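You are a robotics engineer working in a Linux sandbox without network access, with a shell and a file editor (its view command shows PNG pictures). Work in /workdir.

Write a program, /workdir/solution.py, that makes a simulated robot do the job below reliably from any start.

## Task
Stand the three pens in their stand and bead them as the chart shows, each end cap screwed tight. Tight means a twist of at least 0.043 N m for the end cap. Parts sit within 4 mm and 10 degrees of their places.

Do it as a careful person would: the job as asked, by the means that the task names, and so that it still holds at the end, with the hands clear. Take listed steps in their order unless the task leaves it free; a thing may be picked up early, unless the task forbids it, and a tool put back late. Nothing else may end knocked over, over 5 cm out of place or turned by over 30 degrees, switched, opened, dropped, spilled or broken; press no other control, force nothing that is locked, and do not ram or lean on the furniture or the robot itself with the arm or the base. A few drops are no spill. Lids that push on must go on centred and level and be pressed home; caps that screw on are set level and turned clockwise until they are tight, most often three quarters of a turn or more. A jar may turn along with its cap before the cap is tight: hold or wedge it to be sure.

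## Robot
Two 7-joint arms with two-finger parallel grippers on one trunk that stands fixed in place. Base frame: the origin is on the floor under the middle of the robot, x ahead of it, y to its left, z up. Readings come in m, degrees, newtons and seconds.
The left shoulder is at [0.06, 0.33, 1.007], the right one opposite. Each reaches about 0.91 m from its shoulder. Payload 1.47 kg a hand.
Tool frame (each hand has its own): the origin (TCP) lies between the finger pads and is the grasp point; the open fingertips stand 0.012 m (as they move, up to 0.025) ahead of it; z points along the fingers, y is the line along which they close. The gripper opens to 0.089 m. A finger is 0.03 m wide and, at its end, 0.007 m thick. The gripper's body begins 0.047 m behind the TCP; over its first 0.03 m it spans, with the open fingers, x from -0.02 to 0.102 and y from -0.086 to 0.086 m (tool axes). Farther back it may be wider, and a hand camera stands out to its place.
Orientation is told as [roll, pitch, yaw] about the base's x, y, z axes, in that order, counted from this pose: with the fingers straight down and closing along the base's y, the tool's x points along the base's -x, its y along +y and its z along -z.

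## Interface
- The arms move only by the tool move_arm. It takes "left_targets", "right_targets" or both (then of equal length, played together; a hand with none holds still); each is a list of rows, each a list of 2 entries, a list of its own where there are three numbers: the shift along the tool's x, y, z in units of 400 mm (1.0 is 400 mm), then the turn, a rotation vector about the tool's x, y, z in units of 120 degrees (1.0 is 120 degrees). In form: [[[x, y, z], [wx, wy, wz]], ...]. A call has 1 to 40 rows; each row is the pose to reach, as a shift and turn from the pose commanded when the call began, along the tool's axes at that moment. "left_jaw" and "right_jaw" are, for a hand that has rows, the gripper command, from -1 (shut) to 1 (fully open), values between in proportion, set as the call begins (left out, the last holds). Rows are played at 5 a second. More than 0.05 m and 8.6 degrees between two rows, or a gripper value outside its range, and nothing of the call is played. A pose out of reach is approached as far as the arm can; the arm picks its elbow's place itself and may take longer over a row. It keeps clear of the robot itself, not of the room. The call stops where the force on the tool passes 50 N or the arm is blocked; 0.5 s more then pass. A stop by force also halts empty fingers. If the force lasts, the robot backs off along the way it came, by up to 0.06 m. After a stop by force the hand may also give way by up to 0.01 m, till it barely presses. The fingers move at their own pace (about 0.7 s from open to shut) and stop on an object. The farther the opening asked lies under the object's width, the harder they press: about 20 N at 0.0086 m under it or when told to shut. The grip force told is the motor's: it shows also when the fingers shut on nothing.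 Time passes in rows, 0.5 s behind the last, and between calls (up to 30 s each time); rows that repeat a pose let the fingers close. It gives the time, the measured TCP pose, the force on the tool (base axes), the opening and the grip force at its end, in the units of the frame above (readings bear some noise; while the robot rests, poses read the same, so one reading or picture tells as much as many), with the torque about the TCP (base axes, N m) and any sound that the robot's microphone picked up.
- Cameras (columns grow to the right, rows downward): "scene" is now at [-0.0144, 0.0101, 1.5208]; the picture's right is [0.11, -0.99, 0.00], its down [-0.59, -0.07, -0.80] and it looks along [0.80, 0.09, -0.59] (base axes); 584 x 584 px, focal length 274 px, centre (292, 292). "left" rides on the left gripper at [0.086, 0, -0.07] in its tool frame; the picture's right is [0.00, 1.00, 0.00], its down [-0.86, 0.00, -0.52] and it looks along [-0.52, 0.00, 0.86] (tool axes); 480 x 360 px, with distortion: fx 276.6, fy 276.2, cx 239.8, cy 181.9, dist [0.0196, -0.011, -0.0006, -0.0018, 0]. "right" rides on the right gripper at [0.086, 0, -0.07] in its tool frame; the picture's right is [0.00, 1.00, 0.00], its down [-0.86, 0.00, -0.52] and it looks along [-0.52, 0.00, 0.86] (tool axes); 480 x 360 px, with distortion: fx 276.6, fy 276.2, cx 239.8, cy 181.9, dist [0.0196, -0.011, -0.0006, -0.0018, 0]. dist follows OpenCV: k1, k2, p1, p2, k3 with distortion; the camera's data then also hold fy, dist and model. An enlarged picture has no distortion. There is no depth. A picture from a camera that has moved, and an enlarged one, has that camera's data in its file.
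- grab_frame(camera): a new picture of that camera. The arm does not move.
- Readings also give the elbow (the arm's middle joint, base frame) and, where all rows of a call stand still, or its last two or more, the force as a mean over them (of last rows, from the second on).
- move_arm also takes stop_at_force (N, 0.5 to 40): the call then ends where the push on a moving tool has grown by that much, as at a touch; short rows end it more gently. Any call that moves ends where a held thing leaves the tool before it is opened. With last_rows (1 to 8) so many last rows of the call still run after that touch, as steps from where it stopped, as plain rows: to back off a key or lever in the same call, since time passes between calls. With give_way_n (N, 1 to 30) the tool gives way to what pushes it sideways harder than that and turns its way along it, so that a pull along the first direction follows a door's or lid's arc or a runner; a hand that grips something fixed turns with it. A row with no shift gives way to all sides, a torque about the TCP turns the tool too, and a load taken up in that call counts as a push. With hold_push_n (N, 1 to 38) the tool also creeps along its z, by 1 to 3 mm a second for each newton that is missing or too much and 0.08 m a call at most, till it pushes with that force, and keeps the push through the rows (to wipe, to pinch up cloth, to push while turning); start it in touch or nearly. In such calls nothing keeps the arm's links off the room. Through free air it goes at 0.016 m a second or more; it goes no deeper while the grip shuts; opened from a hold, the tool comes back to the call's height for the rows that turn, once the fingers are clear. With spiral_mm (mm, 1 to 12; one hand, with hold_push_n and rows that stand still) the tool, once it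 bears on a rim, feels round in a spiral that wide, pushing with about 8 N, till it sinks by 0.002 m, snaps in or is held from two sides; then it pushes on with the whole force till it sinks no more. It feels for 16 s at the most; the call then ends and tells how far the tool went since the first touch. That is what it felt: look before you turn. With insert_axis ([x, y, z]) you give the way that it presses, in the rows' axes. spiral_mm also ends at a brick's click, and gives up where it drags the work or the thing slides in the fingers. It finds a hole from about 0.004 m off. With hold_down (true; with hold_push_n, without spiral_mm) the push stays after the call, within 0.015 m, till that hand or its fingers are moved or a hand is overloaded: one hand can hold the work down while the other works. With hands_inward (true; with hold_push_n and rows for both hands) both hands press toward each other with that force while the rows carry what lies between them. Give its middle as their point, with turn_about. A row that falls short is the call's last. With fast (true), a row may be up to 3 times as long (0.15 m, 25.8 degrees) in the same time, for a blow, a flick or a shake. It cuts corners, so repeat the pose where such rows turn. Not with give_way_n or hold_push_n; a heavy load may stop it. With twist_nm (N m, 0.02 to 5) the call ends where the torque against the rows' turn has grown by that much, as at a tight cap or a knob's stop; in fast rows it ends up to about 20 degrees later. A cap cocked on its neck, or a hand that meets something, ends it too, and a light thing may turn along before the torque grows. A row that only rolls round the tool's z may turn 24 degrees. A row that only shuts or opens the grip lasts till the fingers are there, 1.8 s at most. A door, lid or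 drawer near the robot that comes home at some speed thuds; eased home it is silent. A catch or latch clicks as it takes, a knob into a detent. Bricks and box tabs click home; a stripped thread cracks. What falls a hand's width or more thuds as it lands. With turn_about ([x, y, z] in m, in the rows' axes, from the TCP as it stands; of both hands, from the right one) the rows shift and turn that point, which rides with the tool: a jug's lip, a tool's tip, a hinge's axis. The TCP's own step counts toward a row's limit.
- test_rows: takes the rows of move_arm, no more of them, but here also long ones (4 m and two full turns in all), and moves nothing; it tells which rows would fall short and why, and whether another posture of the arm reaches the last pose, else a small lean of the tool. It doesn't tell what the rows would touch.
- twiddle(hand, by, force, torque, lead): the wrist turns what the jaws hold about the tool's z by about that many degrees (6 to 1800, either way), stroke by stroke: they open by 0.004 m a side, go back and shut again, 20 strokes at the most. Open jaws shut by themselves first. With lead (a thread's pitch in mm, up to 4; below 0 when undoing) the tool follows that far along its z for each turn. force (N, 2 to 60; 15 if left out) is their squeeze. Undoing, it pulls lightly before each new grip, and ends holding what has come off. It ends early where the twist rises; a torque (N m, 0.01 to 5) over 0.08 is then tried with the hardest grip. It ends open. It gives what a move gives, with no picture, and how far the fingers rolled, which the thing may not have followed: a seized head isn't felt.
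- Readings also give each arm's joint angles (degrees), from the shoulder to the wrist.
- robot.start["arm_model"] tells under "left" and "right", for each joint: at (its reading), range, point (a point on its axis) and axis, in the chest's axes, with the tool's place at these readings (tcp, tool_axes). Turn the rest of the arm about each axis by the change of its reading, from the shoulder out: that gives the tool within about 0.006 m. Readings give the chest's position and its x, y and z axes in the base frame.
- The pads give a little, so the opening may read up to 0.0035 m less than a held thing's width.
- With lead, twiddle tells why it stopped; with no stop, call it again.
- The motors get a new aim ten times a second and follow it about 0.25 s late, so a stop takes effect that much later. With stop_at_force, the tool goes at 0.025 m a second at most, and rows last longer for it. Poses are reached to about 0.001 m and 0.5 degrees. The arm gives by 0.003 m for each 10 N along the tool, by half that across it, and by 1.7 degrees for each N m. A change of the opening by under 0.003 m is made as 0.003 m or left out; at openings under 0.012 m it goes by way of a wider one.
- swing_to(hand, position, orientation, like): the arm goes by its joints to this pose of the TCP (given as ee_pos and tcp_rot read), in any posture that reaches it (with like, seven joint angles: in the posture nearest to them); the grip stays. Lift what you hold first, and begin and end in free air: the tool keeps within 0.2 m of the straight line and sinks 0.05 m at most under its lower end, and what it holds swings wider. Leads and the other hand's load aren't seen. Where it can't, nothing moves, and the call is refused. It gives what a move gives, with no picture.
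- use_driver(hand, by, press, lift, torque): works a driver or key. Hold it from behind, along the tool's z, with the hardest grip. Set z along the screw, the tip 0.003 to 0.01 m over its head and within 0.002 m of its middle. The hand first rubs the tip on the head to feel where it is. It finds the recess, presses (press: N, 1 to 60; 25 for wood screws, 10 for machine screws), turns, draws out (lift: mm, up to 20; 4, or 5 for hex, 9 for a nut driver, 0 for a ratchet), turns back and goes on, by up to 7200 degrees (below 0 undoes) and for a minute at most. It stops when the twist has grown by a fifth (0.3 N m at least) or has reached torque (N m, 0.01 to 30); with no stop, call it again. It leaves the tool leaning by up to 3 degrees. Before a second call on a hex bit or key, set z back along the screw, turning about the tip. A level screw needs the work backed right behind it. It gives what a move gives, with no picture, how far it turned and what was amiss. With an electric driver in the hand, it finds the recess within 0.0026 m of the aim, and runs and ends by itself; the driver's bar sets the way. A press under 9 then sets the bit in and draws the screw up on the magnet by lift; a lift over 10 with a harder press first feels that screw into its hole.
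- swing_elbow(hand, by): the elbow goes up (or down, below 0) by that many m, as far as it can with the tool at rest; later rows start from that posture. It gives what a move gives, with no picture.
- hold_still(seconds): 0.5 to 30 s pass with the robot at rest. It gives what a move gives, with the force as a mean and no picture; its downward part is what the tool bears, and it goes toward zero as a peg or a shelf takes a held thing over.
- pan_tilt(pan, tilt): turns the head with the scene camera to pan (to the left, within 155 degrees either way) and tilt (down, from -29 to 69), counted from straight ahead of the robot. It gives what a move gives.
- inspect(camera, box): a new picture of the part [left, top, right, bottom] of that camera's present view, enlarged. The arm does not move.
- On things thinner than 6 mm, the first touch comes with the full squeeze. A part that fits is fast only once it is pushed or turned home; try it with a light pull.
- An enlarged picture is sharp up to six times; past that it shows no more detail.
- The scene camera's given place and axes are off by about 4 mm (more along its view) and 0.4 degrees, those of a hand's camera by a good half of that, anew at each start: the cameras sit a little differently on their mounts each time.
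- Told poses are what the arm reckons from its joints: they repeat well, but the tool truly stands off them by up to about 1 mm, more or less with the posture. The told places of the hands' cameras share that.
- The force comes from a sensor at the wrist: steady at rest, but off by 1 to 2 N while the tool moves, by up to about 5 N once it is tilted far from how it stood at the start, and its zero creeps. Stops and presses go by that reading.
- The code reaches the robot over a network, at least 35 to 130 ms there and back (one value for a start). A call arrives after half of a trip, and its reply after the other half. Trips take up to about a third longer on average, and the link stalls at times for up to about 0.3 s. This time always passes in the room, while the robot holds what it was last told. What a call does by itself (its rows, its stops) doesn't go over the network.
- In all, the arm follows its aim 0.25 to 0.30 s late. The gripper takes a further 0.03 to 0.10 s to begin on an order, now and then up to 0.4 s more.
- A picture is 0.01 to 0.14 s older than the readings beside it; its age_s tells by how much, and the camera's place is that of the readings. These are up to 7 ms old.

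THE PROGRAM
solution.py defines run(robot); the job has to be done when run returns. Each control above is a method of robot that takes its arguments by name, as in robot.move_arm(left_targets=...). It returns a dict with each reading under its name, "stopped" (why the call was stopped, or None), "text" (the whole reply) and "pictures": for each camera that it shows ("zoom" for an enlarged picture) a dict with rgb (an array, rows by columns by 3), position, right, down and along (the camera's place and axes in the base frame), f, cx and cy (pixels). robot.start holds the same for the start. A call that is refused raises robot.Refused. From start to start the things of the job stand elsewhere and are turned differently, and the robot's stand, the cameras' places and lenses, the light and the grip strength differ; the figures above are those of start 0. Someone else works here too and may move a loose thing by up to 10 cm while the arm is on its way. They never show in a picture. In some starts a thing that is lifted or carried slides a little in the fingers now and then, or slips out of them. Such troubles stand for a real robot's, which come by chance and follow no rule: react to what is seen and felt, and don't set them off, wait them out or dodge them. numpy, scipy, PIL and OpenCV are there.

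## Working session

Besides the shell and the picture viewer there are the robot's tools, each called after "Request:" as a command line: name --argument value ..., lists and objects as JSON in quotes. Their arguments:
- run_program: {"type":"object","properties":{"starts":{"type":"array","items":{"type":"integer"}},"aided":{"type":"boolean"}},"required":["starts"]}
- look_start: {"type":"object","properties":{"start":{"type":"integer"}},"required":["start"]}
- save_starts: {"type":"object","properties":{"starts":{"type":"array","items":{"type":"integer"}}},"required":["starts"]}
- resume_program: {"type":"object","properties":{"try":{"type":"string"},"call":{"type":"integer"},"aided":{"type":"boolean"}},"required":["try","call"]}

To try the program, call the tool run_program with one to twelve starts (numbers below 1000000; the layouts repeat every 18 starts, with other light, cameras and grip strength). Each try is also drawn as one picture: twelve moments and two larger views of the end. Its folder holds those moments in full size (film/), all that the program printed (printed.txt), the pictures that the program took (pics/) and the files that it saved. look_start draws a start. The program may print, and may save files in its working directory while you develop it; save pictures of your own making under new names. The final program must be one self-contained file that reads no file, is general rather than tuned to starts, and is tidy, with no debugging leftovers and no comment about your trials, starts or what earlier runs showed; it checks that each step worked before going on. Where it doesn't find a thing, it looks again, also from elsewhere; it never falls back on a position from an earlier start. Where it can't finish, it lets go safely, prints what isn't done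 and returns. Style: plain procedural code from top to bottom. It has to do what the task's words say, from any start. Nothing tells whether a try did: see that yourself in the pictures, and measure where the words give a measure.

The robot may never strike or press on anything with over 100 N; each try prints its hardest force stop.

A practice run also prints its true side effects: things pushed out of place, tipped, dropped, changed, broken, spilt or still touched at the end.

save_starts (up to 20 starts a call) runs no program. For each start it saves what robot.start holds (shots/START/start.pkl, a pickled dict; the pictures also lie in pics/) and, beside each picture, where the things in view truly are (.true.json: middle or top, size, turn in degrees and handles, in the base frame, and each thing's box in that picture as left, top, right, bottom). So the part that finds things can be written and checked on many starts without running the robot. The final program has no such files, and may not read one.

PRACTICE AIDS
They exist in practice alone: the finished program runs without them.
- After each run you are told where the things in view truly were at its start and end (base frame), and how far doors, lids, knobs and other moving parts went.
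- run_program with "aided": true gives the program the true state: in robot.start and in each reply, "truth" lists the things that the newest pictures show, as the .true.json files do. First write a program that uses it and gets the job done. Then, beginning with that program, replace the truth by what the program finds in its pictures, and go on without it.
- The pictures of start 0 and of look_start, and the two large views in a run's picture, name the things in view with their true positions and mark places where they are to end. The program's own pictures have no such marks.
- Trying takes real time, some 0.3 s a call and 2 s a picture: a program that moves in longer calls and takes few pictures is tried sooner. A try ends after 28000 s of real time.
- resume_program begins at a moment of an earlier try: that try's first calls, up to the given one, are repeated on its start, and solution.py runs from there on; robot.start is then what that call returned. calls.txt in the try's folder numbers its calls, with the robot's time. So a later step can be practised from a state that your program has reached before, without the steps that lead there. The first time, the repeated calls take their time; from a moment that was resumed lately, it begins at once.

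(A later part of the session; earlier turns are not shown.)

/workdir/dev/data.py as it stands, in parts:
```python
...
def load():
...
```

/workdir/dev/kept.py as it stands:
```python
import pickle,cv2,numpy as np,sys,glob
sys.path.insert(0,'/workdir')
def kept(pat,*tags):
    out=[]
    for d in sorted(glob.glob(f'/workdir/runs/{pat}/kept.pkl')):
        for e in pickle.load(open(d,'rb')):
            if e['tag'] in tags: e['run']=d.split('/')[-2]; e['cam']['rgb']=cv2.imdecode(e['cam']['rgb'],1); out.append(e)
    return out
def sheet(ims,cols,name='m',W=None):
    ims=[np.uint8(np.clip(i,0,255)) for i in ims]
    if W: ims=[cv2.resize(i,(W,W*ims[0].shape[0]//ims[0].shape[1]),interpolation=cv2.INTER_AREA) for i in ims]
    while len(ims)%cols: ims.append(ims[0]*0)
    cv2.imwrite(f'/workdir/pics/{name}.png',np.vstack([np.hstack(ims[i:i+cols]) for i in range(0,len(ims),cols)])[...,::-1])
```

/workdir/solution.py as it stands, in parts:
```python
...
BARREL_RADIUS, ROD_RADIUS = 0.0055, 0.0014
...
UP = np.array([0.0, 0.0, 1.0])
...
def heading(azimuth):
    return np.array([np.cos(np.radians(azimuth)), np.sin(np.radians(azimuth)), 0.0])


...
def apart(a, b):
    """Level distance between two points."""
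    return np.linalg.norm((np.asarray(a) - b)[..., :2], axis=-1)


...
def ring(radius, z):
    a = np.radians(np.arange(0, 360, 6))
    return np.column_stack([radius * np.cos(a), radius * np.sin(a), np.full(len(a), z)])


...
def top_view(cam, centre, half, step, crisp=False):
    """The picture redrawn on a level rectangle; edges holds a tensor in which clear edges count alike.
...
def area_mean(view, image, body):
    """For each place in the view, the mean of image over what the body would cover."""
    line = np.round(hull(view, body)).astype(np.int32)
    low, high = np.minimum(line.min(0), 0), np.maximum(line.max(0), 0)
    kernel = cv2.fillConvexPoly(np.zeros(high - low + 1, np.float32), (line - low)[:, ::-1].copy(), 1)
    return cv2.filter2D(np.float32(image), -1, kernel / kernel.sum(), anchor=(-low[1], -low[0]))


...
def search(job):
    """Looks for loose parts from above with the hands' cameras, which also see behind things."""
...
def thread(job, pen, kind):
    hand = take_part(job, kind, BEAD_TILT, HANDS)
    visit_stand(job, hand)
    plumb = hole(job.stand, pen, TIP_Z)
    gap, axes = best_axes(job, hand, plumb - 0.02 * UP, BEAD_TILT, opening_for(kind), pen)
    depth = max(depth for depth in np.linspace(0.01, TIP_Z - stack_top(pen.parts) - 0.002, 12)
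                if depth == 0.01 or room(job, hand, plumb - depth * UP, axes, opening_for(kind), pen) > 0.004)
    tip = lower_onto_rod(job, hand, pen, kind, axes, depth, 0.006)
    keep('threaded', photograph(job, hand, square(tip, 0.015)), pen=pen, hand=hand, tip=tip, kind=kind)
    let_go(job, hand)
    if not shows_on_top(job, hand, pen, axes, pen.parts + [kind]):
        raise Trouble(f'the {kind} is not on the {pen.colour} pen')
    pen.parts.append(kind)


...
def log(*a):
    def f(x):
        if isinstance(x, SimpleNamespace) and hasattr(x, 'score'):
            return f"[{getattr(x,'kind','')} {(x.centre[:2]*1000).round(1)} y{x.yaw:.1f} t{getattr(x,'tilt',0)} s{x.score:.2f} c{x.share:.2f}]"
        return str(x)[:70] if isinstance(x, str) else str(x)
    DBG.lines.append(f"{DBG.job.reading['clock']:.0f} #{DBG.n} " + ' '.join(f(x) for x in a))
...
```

View /workdir/pics/m.png

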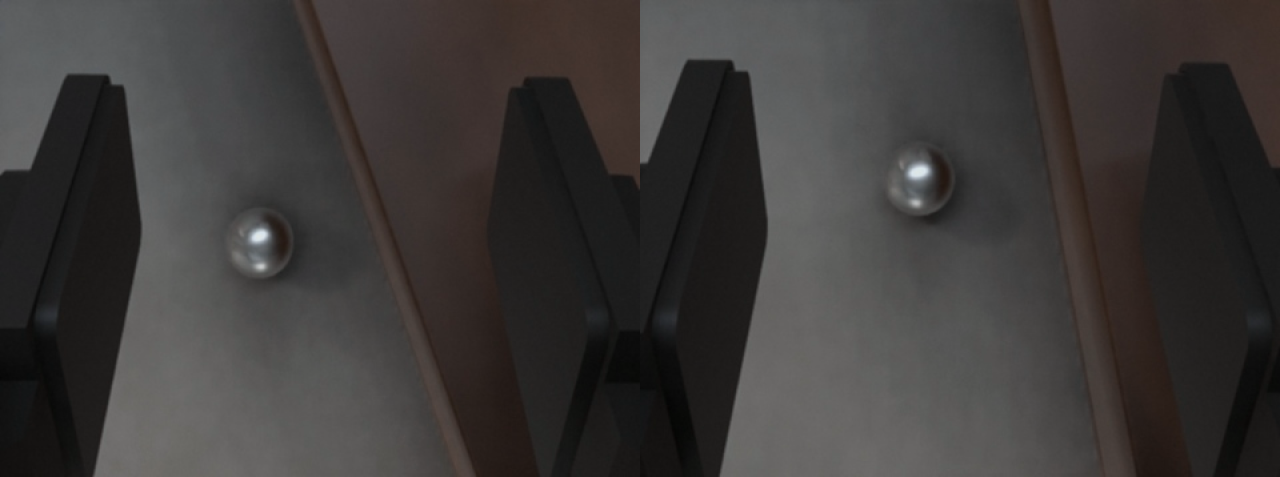

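```bash
cd /workdir/dev; cat > stats.py <<'E'
from kept import *
from solution import *
import re,sys
pat=sys.argv[1]
E={}
for k in kept(pat,'tip')[::2]:
    st=[t for t in k['truth'] or [] if 'stand' in t['name']]
    if not st: continue
    c=np.array(st[0]['centre']); hs=[c+j*0.065*heading(st[0]['yaw']) for j in (-1,0,1)]
    h=min(hs,key=lambda h:apart(h,k['plumb']))
    E.setdefault((k['run'][-2:],k['hand'][0]),[]).append((k['plumb']-h)[:2]*1000)
print(' | '.join(f"{a}{b} {np.mean(v,0).round(1)} max{np.linalg.norm(v,axis=1).max():.1f}" for (a,b),v in E.items()))
L=[l for f in glob.glob(f'/workdir/runs/{pat}/log.txt') for l in open(f)]
def pc(name,v): print(name,len(v),np.percentile(v,[0,2,10,50,90,98,100]).round(2))
def grab(key,rx): return [float(re.search(rx,l).group(1)) for l in L if re.match(r'\d+ #\d+ '+key,l)]
pc('stand',grab('stand ',r' s(\d\.\d+)'));pc('under',grab('under',r' s(\d\.\d+)'));pc('top',grab('top',r' s(\d\.\d+)'))
pc('glint',grab('tip',r'\] (\d\.\d+)'));pc('off',grab('tip',r'off (\d\.\d+)'));pc('held',grab('held',r'held (\d\.\d+)'))
pc('lean',[np.hypot(*np.array(re.search(r'\[(.*?)\]',l).group(1).split(),float)[:2]) for l in L if re.match(r'\d+ #\d+ tip',l)])
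pc('pen',grab('pen ',r' s(\d\.\d+)'));pc('spot',grab('spot',r' s(\d\.\d+)'))
lo=[l for l in L if re.match(r'\d+ #\d+ lower',l)]
miss=[l for l in lo if float(l.split()[6])<(0.0019 if 'cap' in l else 0.006)]
print('lower',len(lo),'miss',len(miss),[' '.join(l.split()[3:7]) for l in miss])
print([l.strip()[:90] for l in L if 'sound' in l][:12], sum('refused' in l for l in L))
E
python3 stats.py '031_*'
```

```text
46r [1.  0.2] max2.3 | 46l [ 0.1 -0.2] max2.2 | 47r [ 0.4 -0.2] max1.1 | 47l [0.9 1.3] max2.6 | 48r [ 0.1 -1. ] max1.6 | 48l [-0.1  0.2] max0.7 | 49r [ 0.8 -0.9] max2.5 | 49l [0.4 0.6] max1.6 | 50l [-0.3  0.2] max0.9 | 50r [0.2 0.3] max1.0 | 51r [ 0.3 -0.8] max2.0 | 51l [0.2 0.6] max2.4 | 52r [ 2.6 -1.3] max3.8 | 52l [ 1.4 -0.2] max2.5 | 53r [2.  1.9] max3.5 | 53l [1.9 0.8] max2.6 | 54r [ 0.2 -1.1] max1.7 | 54l [ 1.2 -0.4] max2.3 | 58r [ 2.6 -0.6] max3.6 | 58l [0.6 0.6] max2.4 | 59r [0.5 0.1] max1.7 | 59l [ 1.  -0.4] max1.7 | 63r [0.1 0.7] max2.6 | 63l [-2.2 -2.3] max4.0
stand 276 [0.47 0.49 0.52 0.59 0.66 0.68 0.73]
under 173 [0.43 0.53 0.57 0.65 0.78 0.82 0.83]
top 203 [0.47 0.53 0.57 0.67 0.77 0.82 0.83]
glint 209 [0.42 0.45 0.48 0.55 0.63 0.67 0.71]
off 209 [0.  0.2 0.5 1.1 2.  4.1 7.1]
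held 209 [0.45 0.47 0.53 0.66 0.71 0.73 0.75]
lean 209 [0.   0.14 0.59 1.92 4.66 6.01 7.27]
pen 36 [0.5  0.51 0.54 0.58 0.64 0.66 0.69]
spot 72 [0.37 0.38 0.41 0.53 0.6  0.63 0.67]
lower 209 miss 5 ['white cube 0.0395 -0.0006', 'gold spacer 0.0147 -0.0004', 'yellow cube 0.0395 -0.0001', 'blue barrel 0.0551 0.0004', 'pink round 0.0221 0.0002']
["#141 sound: {'heard': 'thud'}"] 0
```

```bash
cd /workdir; for s in 46 47 53 54 51 59; do echo "== $s"; grep -B4 -A5 TROUBLE runs/031_start$s/log.txt | grep -v " stand \| parts\| spot\| rim\| grasp" | cut -c1-140; done
```

```text
== 46
328 #218 bore 0.81 (70, 24)
328 #218 relay 0.0034 20 -15 55 4 [ 7.5  0.  -3. ] [0.662 0.24  0.75 ]
341 #223 pick pink round 0.0168 stopped in row 1 (left hand): the force on the tool changed by as much [ 0.1 -0.   2.4]
   #224 stopped: stopped in row 3 (left hand): the held thing left the tool; the commanded pose is now the measured one
343 #224 TROUBLE the left hand did not get to its place (stopped in row 3 (left hand): the held thing left the tool; the commanded pose is n
363 #240 examine left pink round [pink round [630.1 453.8] y0.0 t0 s0.74 c0.86] [ 3.8 -4.2] 0.09
363 #240 bore 0.65 (70, 176)
363 #240 relay 0.0034 0 60 -10 4 [ 7.5  0.  -4.4] [0.662 0.24  0.75 ]
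371 #243 pick pink round 0.0176 None [-0.4 -0.3  0.3]
== 47
204 #137 examine left gold spacer [gold spacer [648.  234.2] y0.0 t0 s0.88 c0.94] [-4.8  3. ] 0.67
210 #140 pick gold spacer 0.0136 None [ 0.1 -0.2  0.4]
   #142 stopped: stopped in row 4 (left hand): the held thing left the tool; the commanded pose is now the measured one
212 #142 TROUBLE the left hand was stopped on its way up
230 #159 examine right gold spacer [gold spacer [ 670. -228.] y0.0 t0 s0.88 c0.93] [-4. -4.] 0.67
235 #162 pick gold spacer 0.0136 None [-0.5  0.7  0.3]
== 53
681 #459 examine right gold spacer [gold spacer [620.8 -84.3] y0.0 t0 s0.88 c0.46] [1.5 0.3] 0.49
685 #462 pick gold spacer 0.0139 None [-0.3 -0.1  0.4]
   #464 stopped: stopped in row 4 (right hand): the held thing left the tool; the commanded pose is now the measured one
688 #464 TROUBLE the right hand was stopped on its way up
705 #480 examine right gold spacer [gold spacer [608.5 -87. ] y0.0 t0 s0.86 c0.47] [1.2 0. ] 0.48
709 #483 pick gold spacer 0.0139 None [-0.2  0.2  0.7]
== 54
195 #139 pick gold spacer 0.0132 None [ 0.2 -0.3 -0.2]
   #141 stopped: stopped in row 8 (right hand): the held thing left the tool; the commanded pose is now the measured one
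   #141 sound: {'heard': 'thud'}
199 #141 TROUBLE the right hand was stopped on its way up
217 #157 examine right gold spacer [gold spacer [671.9 -81.3] y0.0 t0 s0.90 c0.74] [-4.2 -1.5] 0.53
222 #160 pick gold spacer 0.0135 None [-0.4  0.4  0.1]
== 51
1017 #647 examine right purple round [purple round [ 672.2 -283.7] y130.0 t90 s0.79 c0.91] [-3.  -1.7] 0.78
1017 #647 bore 0.36 (0, 130)
1021 #650 pick purple round 0.0000 None [-0.1 -0.2  0.2]
1021 #650 TROUBLE the fingers missed the purple round
1037 #666 examine right purple round [purple round [ 727. -309.] y130.0 t90 s0.79 c0.90] [-3.2 -1.5] 0.73
1037 #666 bore 0.35 (0, 130)
1041 #669 pick purple round 0.0175 None [-0.3 -0.2  0.2]
== 59
339 #254 top pink round [ [802.8  95.1] y0.0 t0 s0.64 c0.93]
344 #258 examine left end cap [end cap [692.   17.7] y0.0 t0 s0.56 c1.00] [-2.2 -0.3] 0.31
349 #261 pick end cap 0.0000 None [0.3 0.3 0.2]
349 #261 TROUBLE the fingers missed the end cap
367 #277 examine left end cap [end cap [703.6  78. ] y0.0 t0 s0.62 c1.00] [0.5 1.8] 0.33
372 #280 pick end cap 0.0129 None [-0.1  0.6  0.2]
```

```bash
cd /workdir/dev; cat > t_thr.py <<'E'
from kept import *
from solution import *
def glint(cam,guess,reach):
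    view = top_view(cam, guess, reach + 0.003, 0.00015)
    light = np.log(view.rgb[..., 2] + 15)
    face, end = (area_mean(view, light, ring(share * ROD_RADIUS, 0)) for share in (0.57, 1))
    s=np.sqrt(np.maximum(face - end, 0)) * (apart(view.points, guess) < reach)
    return s.max(), apart(view.points.reshape(-1,3)[s.argmax()],guess)*1000, view
P=[];N=[];ims=[]
for k in kept('031_*','threaded'):
    cam={**k['cam'],'rgb':np.float32(k['cam']['rgb'])}
    s,d,v=glint(cam,k['tip'],0.004); P.append((s,d))
    if s<0.45 or d>2.8: ims.append(top_view(cam,k['tip'],0.012,0.0001).rgb[::-1,::-1].copy()); cv2.putText(ims[-1],f"{s:.2f} {d:.1f}",(3,20),0,0.7,(0,255,0),2)
for k in kept('031_*','held'):
    if k['kind']=='end cap': continue
    cam={**k['cam'],'rgb':np.float32(k['cam']['rgb'])}
    s,d,v=glint(cam,k['centre']+0.02*UP,0.004); N.append((s,d))
print(np.percentile(P,[0,2,10,50,90,98,100],axis=0).round(2).T); print(np.percentile(N,[0,2,10,50,90,98,100],axis=0).round(2).T)
sheet(ims[:21],7)
import json
for f in glob.glob('/workdir/shots/*/pics/*.true.json'):
    r=[t for t in json.load(open(f))['things'] if 'rest' in t['name']]
    if r: print(r[0]); break
E
python3 t_thr.py
```

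```text
[[0.48 0.5  0.57 0.71 0.81 0.86 0.91]
 [0.   0.05 0.34 0.76 2.48 3.43 3.99]]
[[0.25 0.33 0.37 0.49 0.64 0.74 0.75]
 [0.67 1.21 1.94 3.37 3.96 3.98 3.99]]
```

View /workdir/pics/m.png

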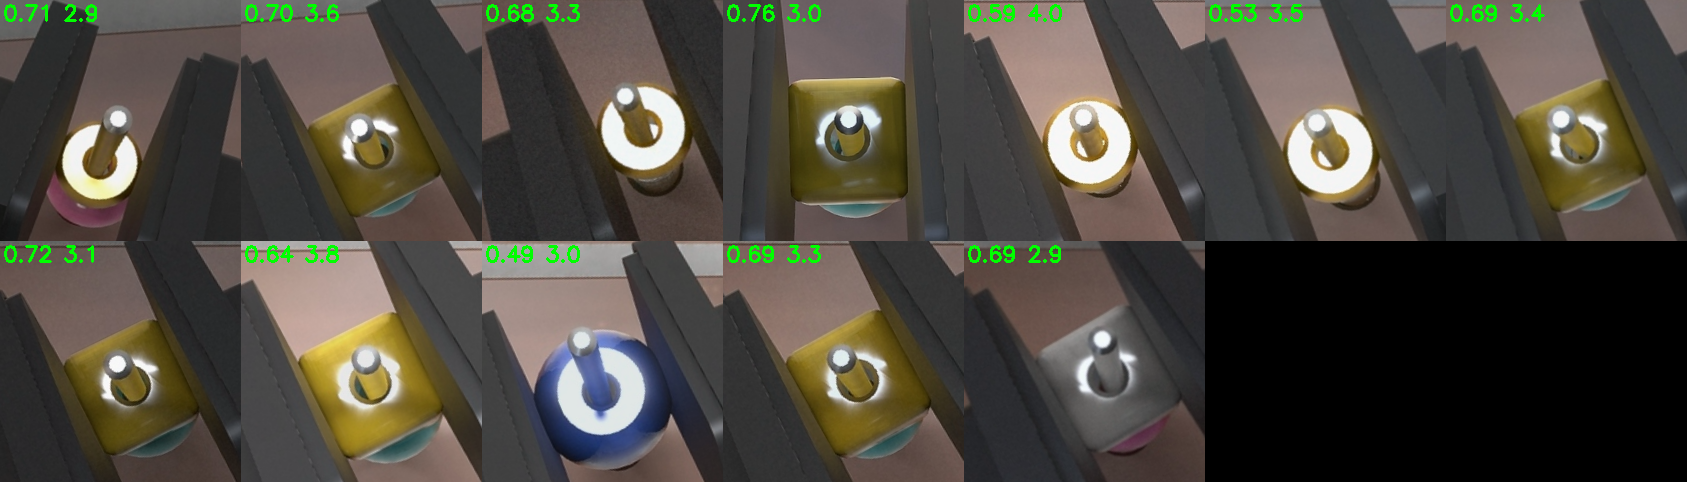

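```bash
cd /workdir && wc -l src/*.py && cat build.sh && cat dev/ed.py && cat src/p1.py
```

```text
   50 src/dbg.py
  224 src/p1.py
  495 src/p2.py
  538 src/p3.py
 1307 total
# build.sh [test.py|-] [rundir call]
cd /workdir; cat src/p[0-9].py src/dbg.py > solution.py
if [ -n "$1" ] && [ "$1" != - ]; then cat $1 >> solution.py; fi
if [ -n "$2" ]; then python3 -c "
import pickle; s=pickle.load(open('$2/states.pkl','rb')); print('RESUME = (%d, %r)'%($3, s[min(k for k in s if k>=$3)]))" >> solution.py; fi
python3 -c "import solution"
import re,sys
def sub(f,a,b,n=1):
    s=open('/workdir/src/'+f).read()
    assert s.count(a)>=1, (f,a[:60])
    assert n==0 or s.count(a)==n, (f,a[:60],s.count(a))
    open('/workdir/src/'+f,'w').write(s.replace(a,b))
def func(f,name,new):
    s=open('/workdir/src/'+f).read()
    m=re.search(r'^def '+name+r'\(.*?(?=^\n\n(?:def|#|@|[A-Z])|\Z)',s,re.S|re.M)
    assert m,(f,name)
    end=m.end()
    if not new.strip(): end+=2
    open('/workdir/src/'+f,'w').write(s[:m.start()]+(new.strip('\n')+'\n' if new.strip() else '')+s[end:])
"""Stands three pens in their stand, beads them as the chart shows and screws the end caps tight."""
from functools import lru_cache
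from itertools import product
from types import SimpleNamespace

import cv2
import numpy as np
from scipy.optimize import least_squares
from scipy.spatial.transform import Rotation

# The chart: pens from left to right, each with its beads in threading order.
CHART = {
    'pink': ['pink round', 'gold spacer', 'white cube', 'gold spacer', 'pink round'],
    'teal': ['gold spacer', 'teal round', 'yellow cube', 'white round', 'gold spacer'],
    'purple': ['purple round', 'blue barrel', 'white round', 'gold spacer'],
}
HUES = {'pink': 326, 'teal': 184, 'purple': 263, 'blue': 223, 'gold': 48, 'yellow': 48, 'brown': 19}

# Lengths are in m, angles in degrees. Parts: radius, height, radius of the foot and of the top.
PARTS = {
    'pink round': (0.0087, 0.0164, 0.003, 0.003),
    'teal round': (0.0087, 0.0164, 0.003, 0.003),
    'purple round': (0.0087, 0.0164, 0.003, 0.003),
    'white round': (0.0087, 0.0164, 0.003, 0.003),
    'blue barrel': (0.0102, 0.024, 0.004, 0.004),
    'gold spacer': (0.0066, 0.009, 0.0056, 0.0056),
    'yellow cube': (0.0075, 0.015, 0.0075, 0.0075),
    'white cube': (0.0075, 0.015, 0.0075, 0.0075),
    'end cap': (0.0064, 0.014, 0.0064, 0.0),
}
TABLE_Z, MAT_Z, STAND_Z, RACK_Z = 0.74, 0.75, 0.792, 0.7713
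NIB_Z, COLLAR_Z, TIP_Z = 0.756, 0.8375, 0.911
MAT_HALF = np.array([0.385, 0.15, 0.005])
STAND_HALF = np.array([0.105, 0.04, 0.021])
HOLE_PITCH = 0.065
BARREL_RADIUS, ROD_RADIUS = 0.0055, 0.0014
RACK_HALF = np.array([0.04, 0.072])
PIVOT_Z = 0.779  # a standing pen leans about this height
CAP_SINK = 0.0034  # how far a loose cap slips over the rod
CAP_TURNS = 4 * 360  # from loose to seated
TIGHT = 0.043  # N m

UP = np.array([0.0, 0.0, 1.0])
HANDS = ('left', 'right')
SHOULDER = {'left': np.array([0.06, 0.33, 1.007]), 'right': np.array([0.06, -0.33, 1.007])}
PARK = {'left': np.array([0.545, 0.53, 1.0]), 'right': np.array([0.575, -0.37, 1.0])}
UPPER, LOWER, ARM_SPAN = 0.298, 0.351, 0.645  # shoulder to elbow, elbow to wrist, and the most that both give
SIDE_ROOM = 0.47  # the arms' joints keep within this of the mat's middle, clear of the wall
# A hand's pose is its orientation and the place of the fingers' lower corner, given here in the tool frame.
CORNER = np.array([-0.015, 0.0, 0.025])
LOOK_OPENING, PEN_OPENING = 0.05, 0.025
PAD_CORNER = np.array([-0.0158, 0.0, 0.0223])  # as it shows at LOOK_OPENING
HOLD_Z, LOW_Z, HIGH_Z = 0.797, 0.86, 0.98
LOOK_TILT, BEAD_TILT, CAP_TILT, PEN_TILT = 47, 52, 40, 70


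class Trouble(Exception):
    """A step did not work."""


# ---------------------------------------------------------------- geometry

def heading(azimuth):
    return np.array([np.cos(np.radians(azimuth)), np.sin(np.radians(azimuth)), 0.0])


def bearing(vector):
    return np.degrees(np.arctan2(vector[1], vector[0]))


def turn(axes, angles):
    return Rotation.from_euler(axes, angles, degrees=True).as_matrix()


def wrap(angle, period=360):
    return (angle + period / 2) % period - period / 2


def at_height(point, z):
    return np.array([point[0], point[1], z])


def apart(a, b):
    """Level distance between two points."""
    return np.linalg.norm((np.asarray(a) - b)[..., :2], axis=-1)


def square(centre, half):
    return centre + np.resize(half, 3) * np.array([[1, 1, 0], [1, -1, 0], [-1, -1, 0], [-1, 1, 0]])


def ring(radius, z):
    a = np.radians(np.arange(0, 360, 6))
    return np.column_stack([radius * np.cos(a), radius * np.sin(a), np.full(len(a), z)])


def part_surface(kind):
    """Points on an upright part, from its middle."""
    radius, height, foot, top = PARTS[kind]
    h, a = np.meshgrid(np.sin(np.linspace(-np.pi / 2, np.pi / 2, 21)), np.radians(np.arange(0, 360, 5)))
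    if 'cube' in kind:
        r = radius * (1 - 0.12 * h ** 24) / (np.cos(a) ** 12 + np.sin(a) ** 12) ** (1 / 12)
    else:
        r = np.sqrt(np.abs(radius ** 2 - (radius ** 2 - np.where(h < 0, foot, top) ** 2) * h * h))
    return np.column_stack([(r * np.cos(a)).ravel(), (r * np.sin(a)).ravel(), h.ravel() * height / 2])


def slab_shape(half, yaw):
    """A slab and its top face, from the middle of that face."""
    top = square(0, half) @ turn('z', yaw).T
    return [top, np.vstack([top, top - 2 * half[2] * UP])]


def stand_shape(yaw):
    return slab_shape(STAND_HALF, yaw) + [ring(0.0068, 0) + k * HOLE_PITCH * heading(yaw) for k in (-1, 0, 1)]


def pen_shape(axes):
    """Barrel and rod of a pen, from the top of its collar; the rod runs along the z of axes."""
    barrel = np.vstack([ring(BARREL_RADIUS, 0), ring(BARREL_RADIUS, -0.071), [[0, 0, NIB_Z - COLLAR_Z]]])
    rod = np.vstack([ring(ROD_RADIUS, 0), ring(ROD_RADIUS, TIP_Z - COLLAR_Z)])
    return [barrel @ axes.T, rod @ axes.T]


# ---------------------------------------------------------------- reading pictures

def project(cam, points):
    d = np.asarray(points) - cam['position']
    depth = d @ cam['along']
    return np.stack([cam['cx'] + cam['f'] * (d @ cam['right']) / depth,
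                     cam['cy'] + cam['f'] * (d @ cam['down']) / depth], -1)


def onto_level(origin, points, z):
    """Where the rays from origin through points meet the height z."""
    rays = points - origin
    return origin + rays * (z - origin[2]) / rays[..., 2:]


def sample(image, pixels):
    return cv2.remap(np.float32(image), np.float32(pixels), None, cv2.INTER_LINEAR, borderMode=cv2.BORDER_REPLICATE)


def top_view(cam, centre, half, step, crisp=False):
    """The picture redrawn on a level rectangle; edges holds a tensor in which clear edges count alike.

    With crisp, faint sharp edges count for more and the soft edges of shadows for less.
    """
    x, y = (np.arange(-cells, cells + 1) * step for cells in np.round(np.resize(half, 2) / step))
    points = centre + np.stack(np.broadcast_arrays(x[:, None], y, 0.0), -1)
    pixels = project(cam, points)
    seen = np.abs(2 * pixels / cam['rgb'].shape[1::-1] - 1).max(2) < 0.99
    rgb = sample(cam['rgb'], pixels)
    fine, coarse = (cv2.GaussianBlur(np.log(rgb + 15), (0, 0), blur) for blur in (1.2, 2.5))
    dx, dy = np.gradient(fine - crisp * coarse, axis=(0, 1))
    tensor = np.stack([(dx * dx).sum(2), (dx * dy).sum(2), (dy * dy).sum(2)])
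    strength = np.sqrt(tensor[0] + tensor[2])
    edges = tensor * seen / (strength * (strength + (0.01 if crisp else 0.05)) + 1e-9)
    return SimpleNamespace(cam=cam, centre=centre, step=step, points=points, rgb=rgb, edges=edges)


def tint(rgb, name):
    """How strongly colours show the colour that name begins with, from 0 to 1."""
    hsv = cv2.cvtColor(np.float32(rgb).reshape(-1, 1, 3), cv2.COLOR_RGB2HSV).reshape(np.shape(rgb))
    hue = HUES.get(name.split()[0])
    if hue is None:
        return np.clip((0.3 - hsv[..., 1]) / 0.15, 0, 1)
    off = np.abs(wrap(hsv[..., 0] - hue))
    return np.clip((23 - off) / 10, 0, 1) * np.clip((hsv[..., 1] - 0.18) / 0.15, 0, 1)


def hull(view, body):
    """Outline in the view's cells of a convex body, given as points from the view's centre."""
    flat = onto_level(view.cam['position'], view.centre + body, view.centre[2]) - view.centre
    return cv2.convexHull(np.float32(flat[:, :2] / view.step))[:, 0]


def edge_match(view, shape):
    """For each place in the view, how well edges follow the outlines of the shape's bodies."""
    spots, normals = [], []
    for body in shape:
        line = hull(view, body)
        line = np.vstack([line, line[:1]])
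        way = np.r_[0, np.cumsum(np.linalg.norm(np.diff(line, axis=0), axis=1))]
        even = np.column_stack([np.interp(np.arange(0, way[-1], 0.5), way, line[:, k]) for k in (0, 1)])
        along = np.roll(even, -2, 0) - np.roll(even, 2, 0)
        spots.append(even)
        normals.append(along[:, ::-1] * [1, -1] / np.linalg.norm(along, axis=1)[:, None])
    spots, (nx, ny) = np.round(np.vstack(spots)).astype(int), np.vstack(normals).T
    low, high = np.minimum(spots.min(0), 0), np.maximum(spots.max(0), 0)
    score = 0
    for edges, weight in zip(view.edges, (1.5 * nx * nx - 0.5, 3 * nx * ny, 1.5 * ny * ny - 0.5)):
        kernel = np.zeros(high - low + 1, np.float32)
        np.add.at(kernel, tuple((spots - low).T), weight / len(spots))
        score = score + cv2.filter2D(edges, -1, kernel, anchor=(-low[1], -low[0]), borderType=cv2.BORDER_CONSTANT)
    return score


def area_mean(view, image, body):
    """For each place in the view, the mean of image over what the body would cover."""
    line = np.round(hull(view, body)).astype(np.int32)
    low, high = np.minimum(line.min(0), 0), np.maximum(line.max(0), 0)
    kernel = cv2.fillConvexPoly(np.zeros(high - low + 1, np.float32), (line - low)[:, ::-1].copy(), 1)
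    return cv2.filter2D(np.float32(image), -1, kernel / kernel.sum(), anchor=(-low[1], -low[0]))


def best_fit(view, shape_of, choices, reach, colour=None, also=()):
    """The place within reach of the view's centre, and the choice, for which a shape fits best.

    Views in also show the same square from elsewhere and count as well.
    """
    off = apart(view.points, view.centre) / reach
    weight = (off < 1) * (1 - 0.03 * off)
    tinted = tint(view.rgb, colour) if colour else None
    best = SimpleNamespace(score=-1)
    for choice in choices:
        shape = shape_of(choice)
        share = area_mean(view, tinted, shape[0]) if colour else np.ones(off.shape)
        score = np.mean([edge_match(each, shape) for each in (view, *also)], 0)
        score *= np.minimum(2 * share + 0.3, 1) * weight
        cell = np.unravel_index(score.argmax(), score.shape)
        if score[cell] > best.score:
            best = SimpleNamespace(score=score[cell], centre=view.points[cell], yaw=choice, share=share[cell])
    return best
```

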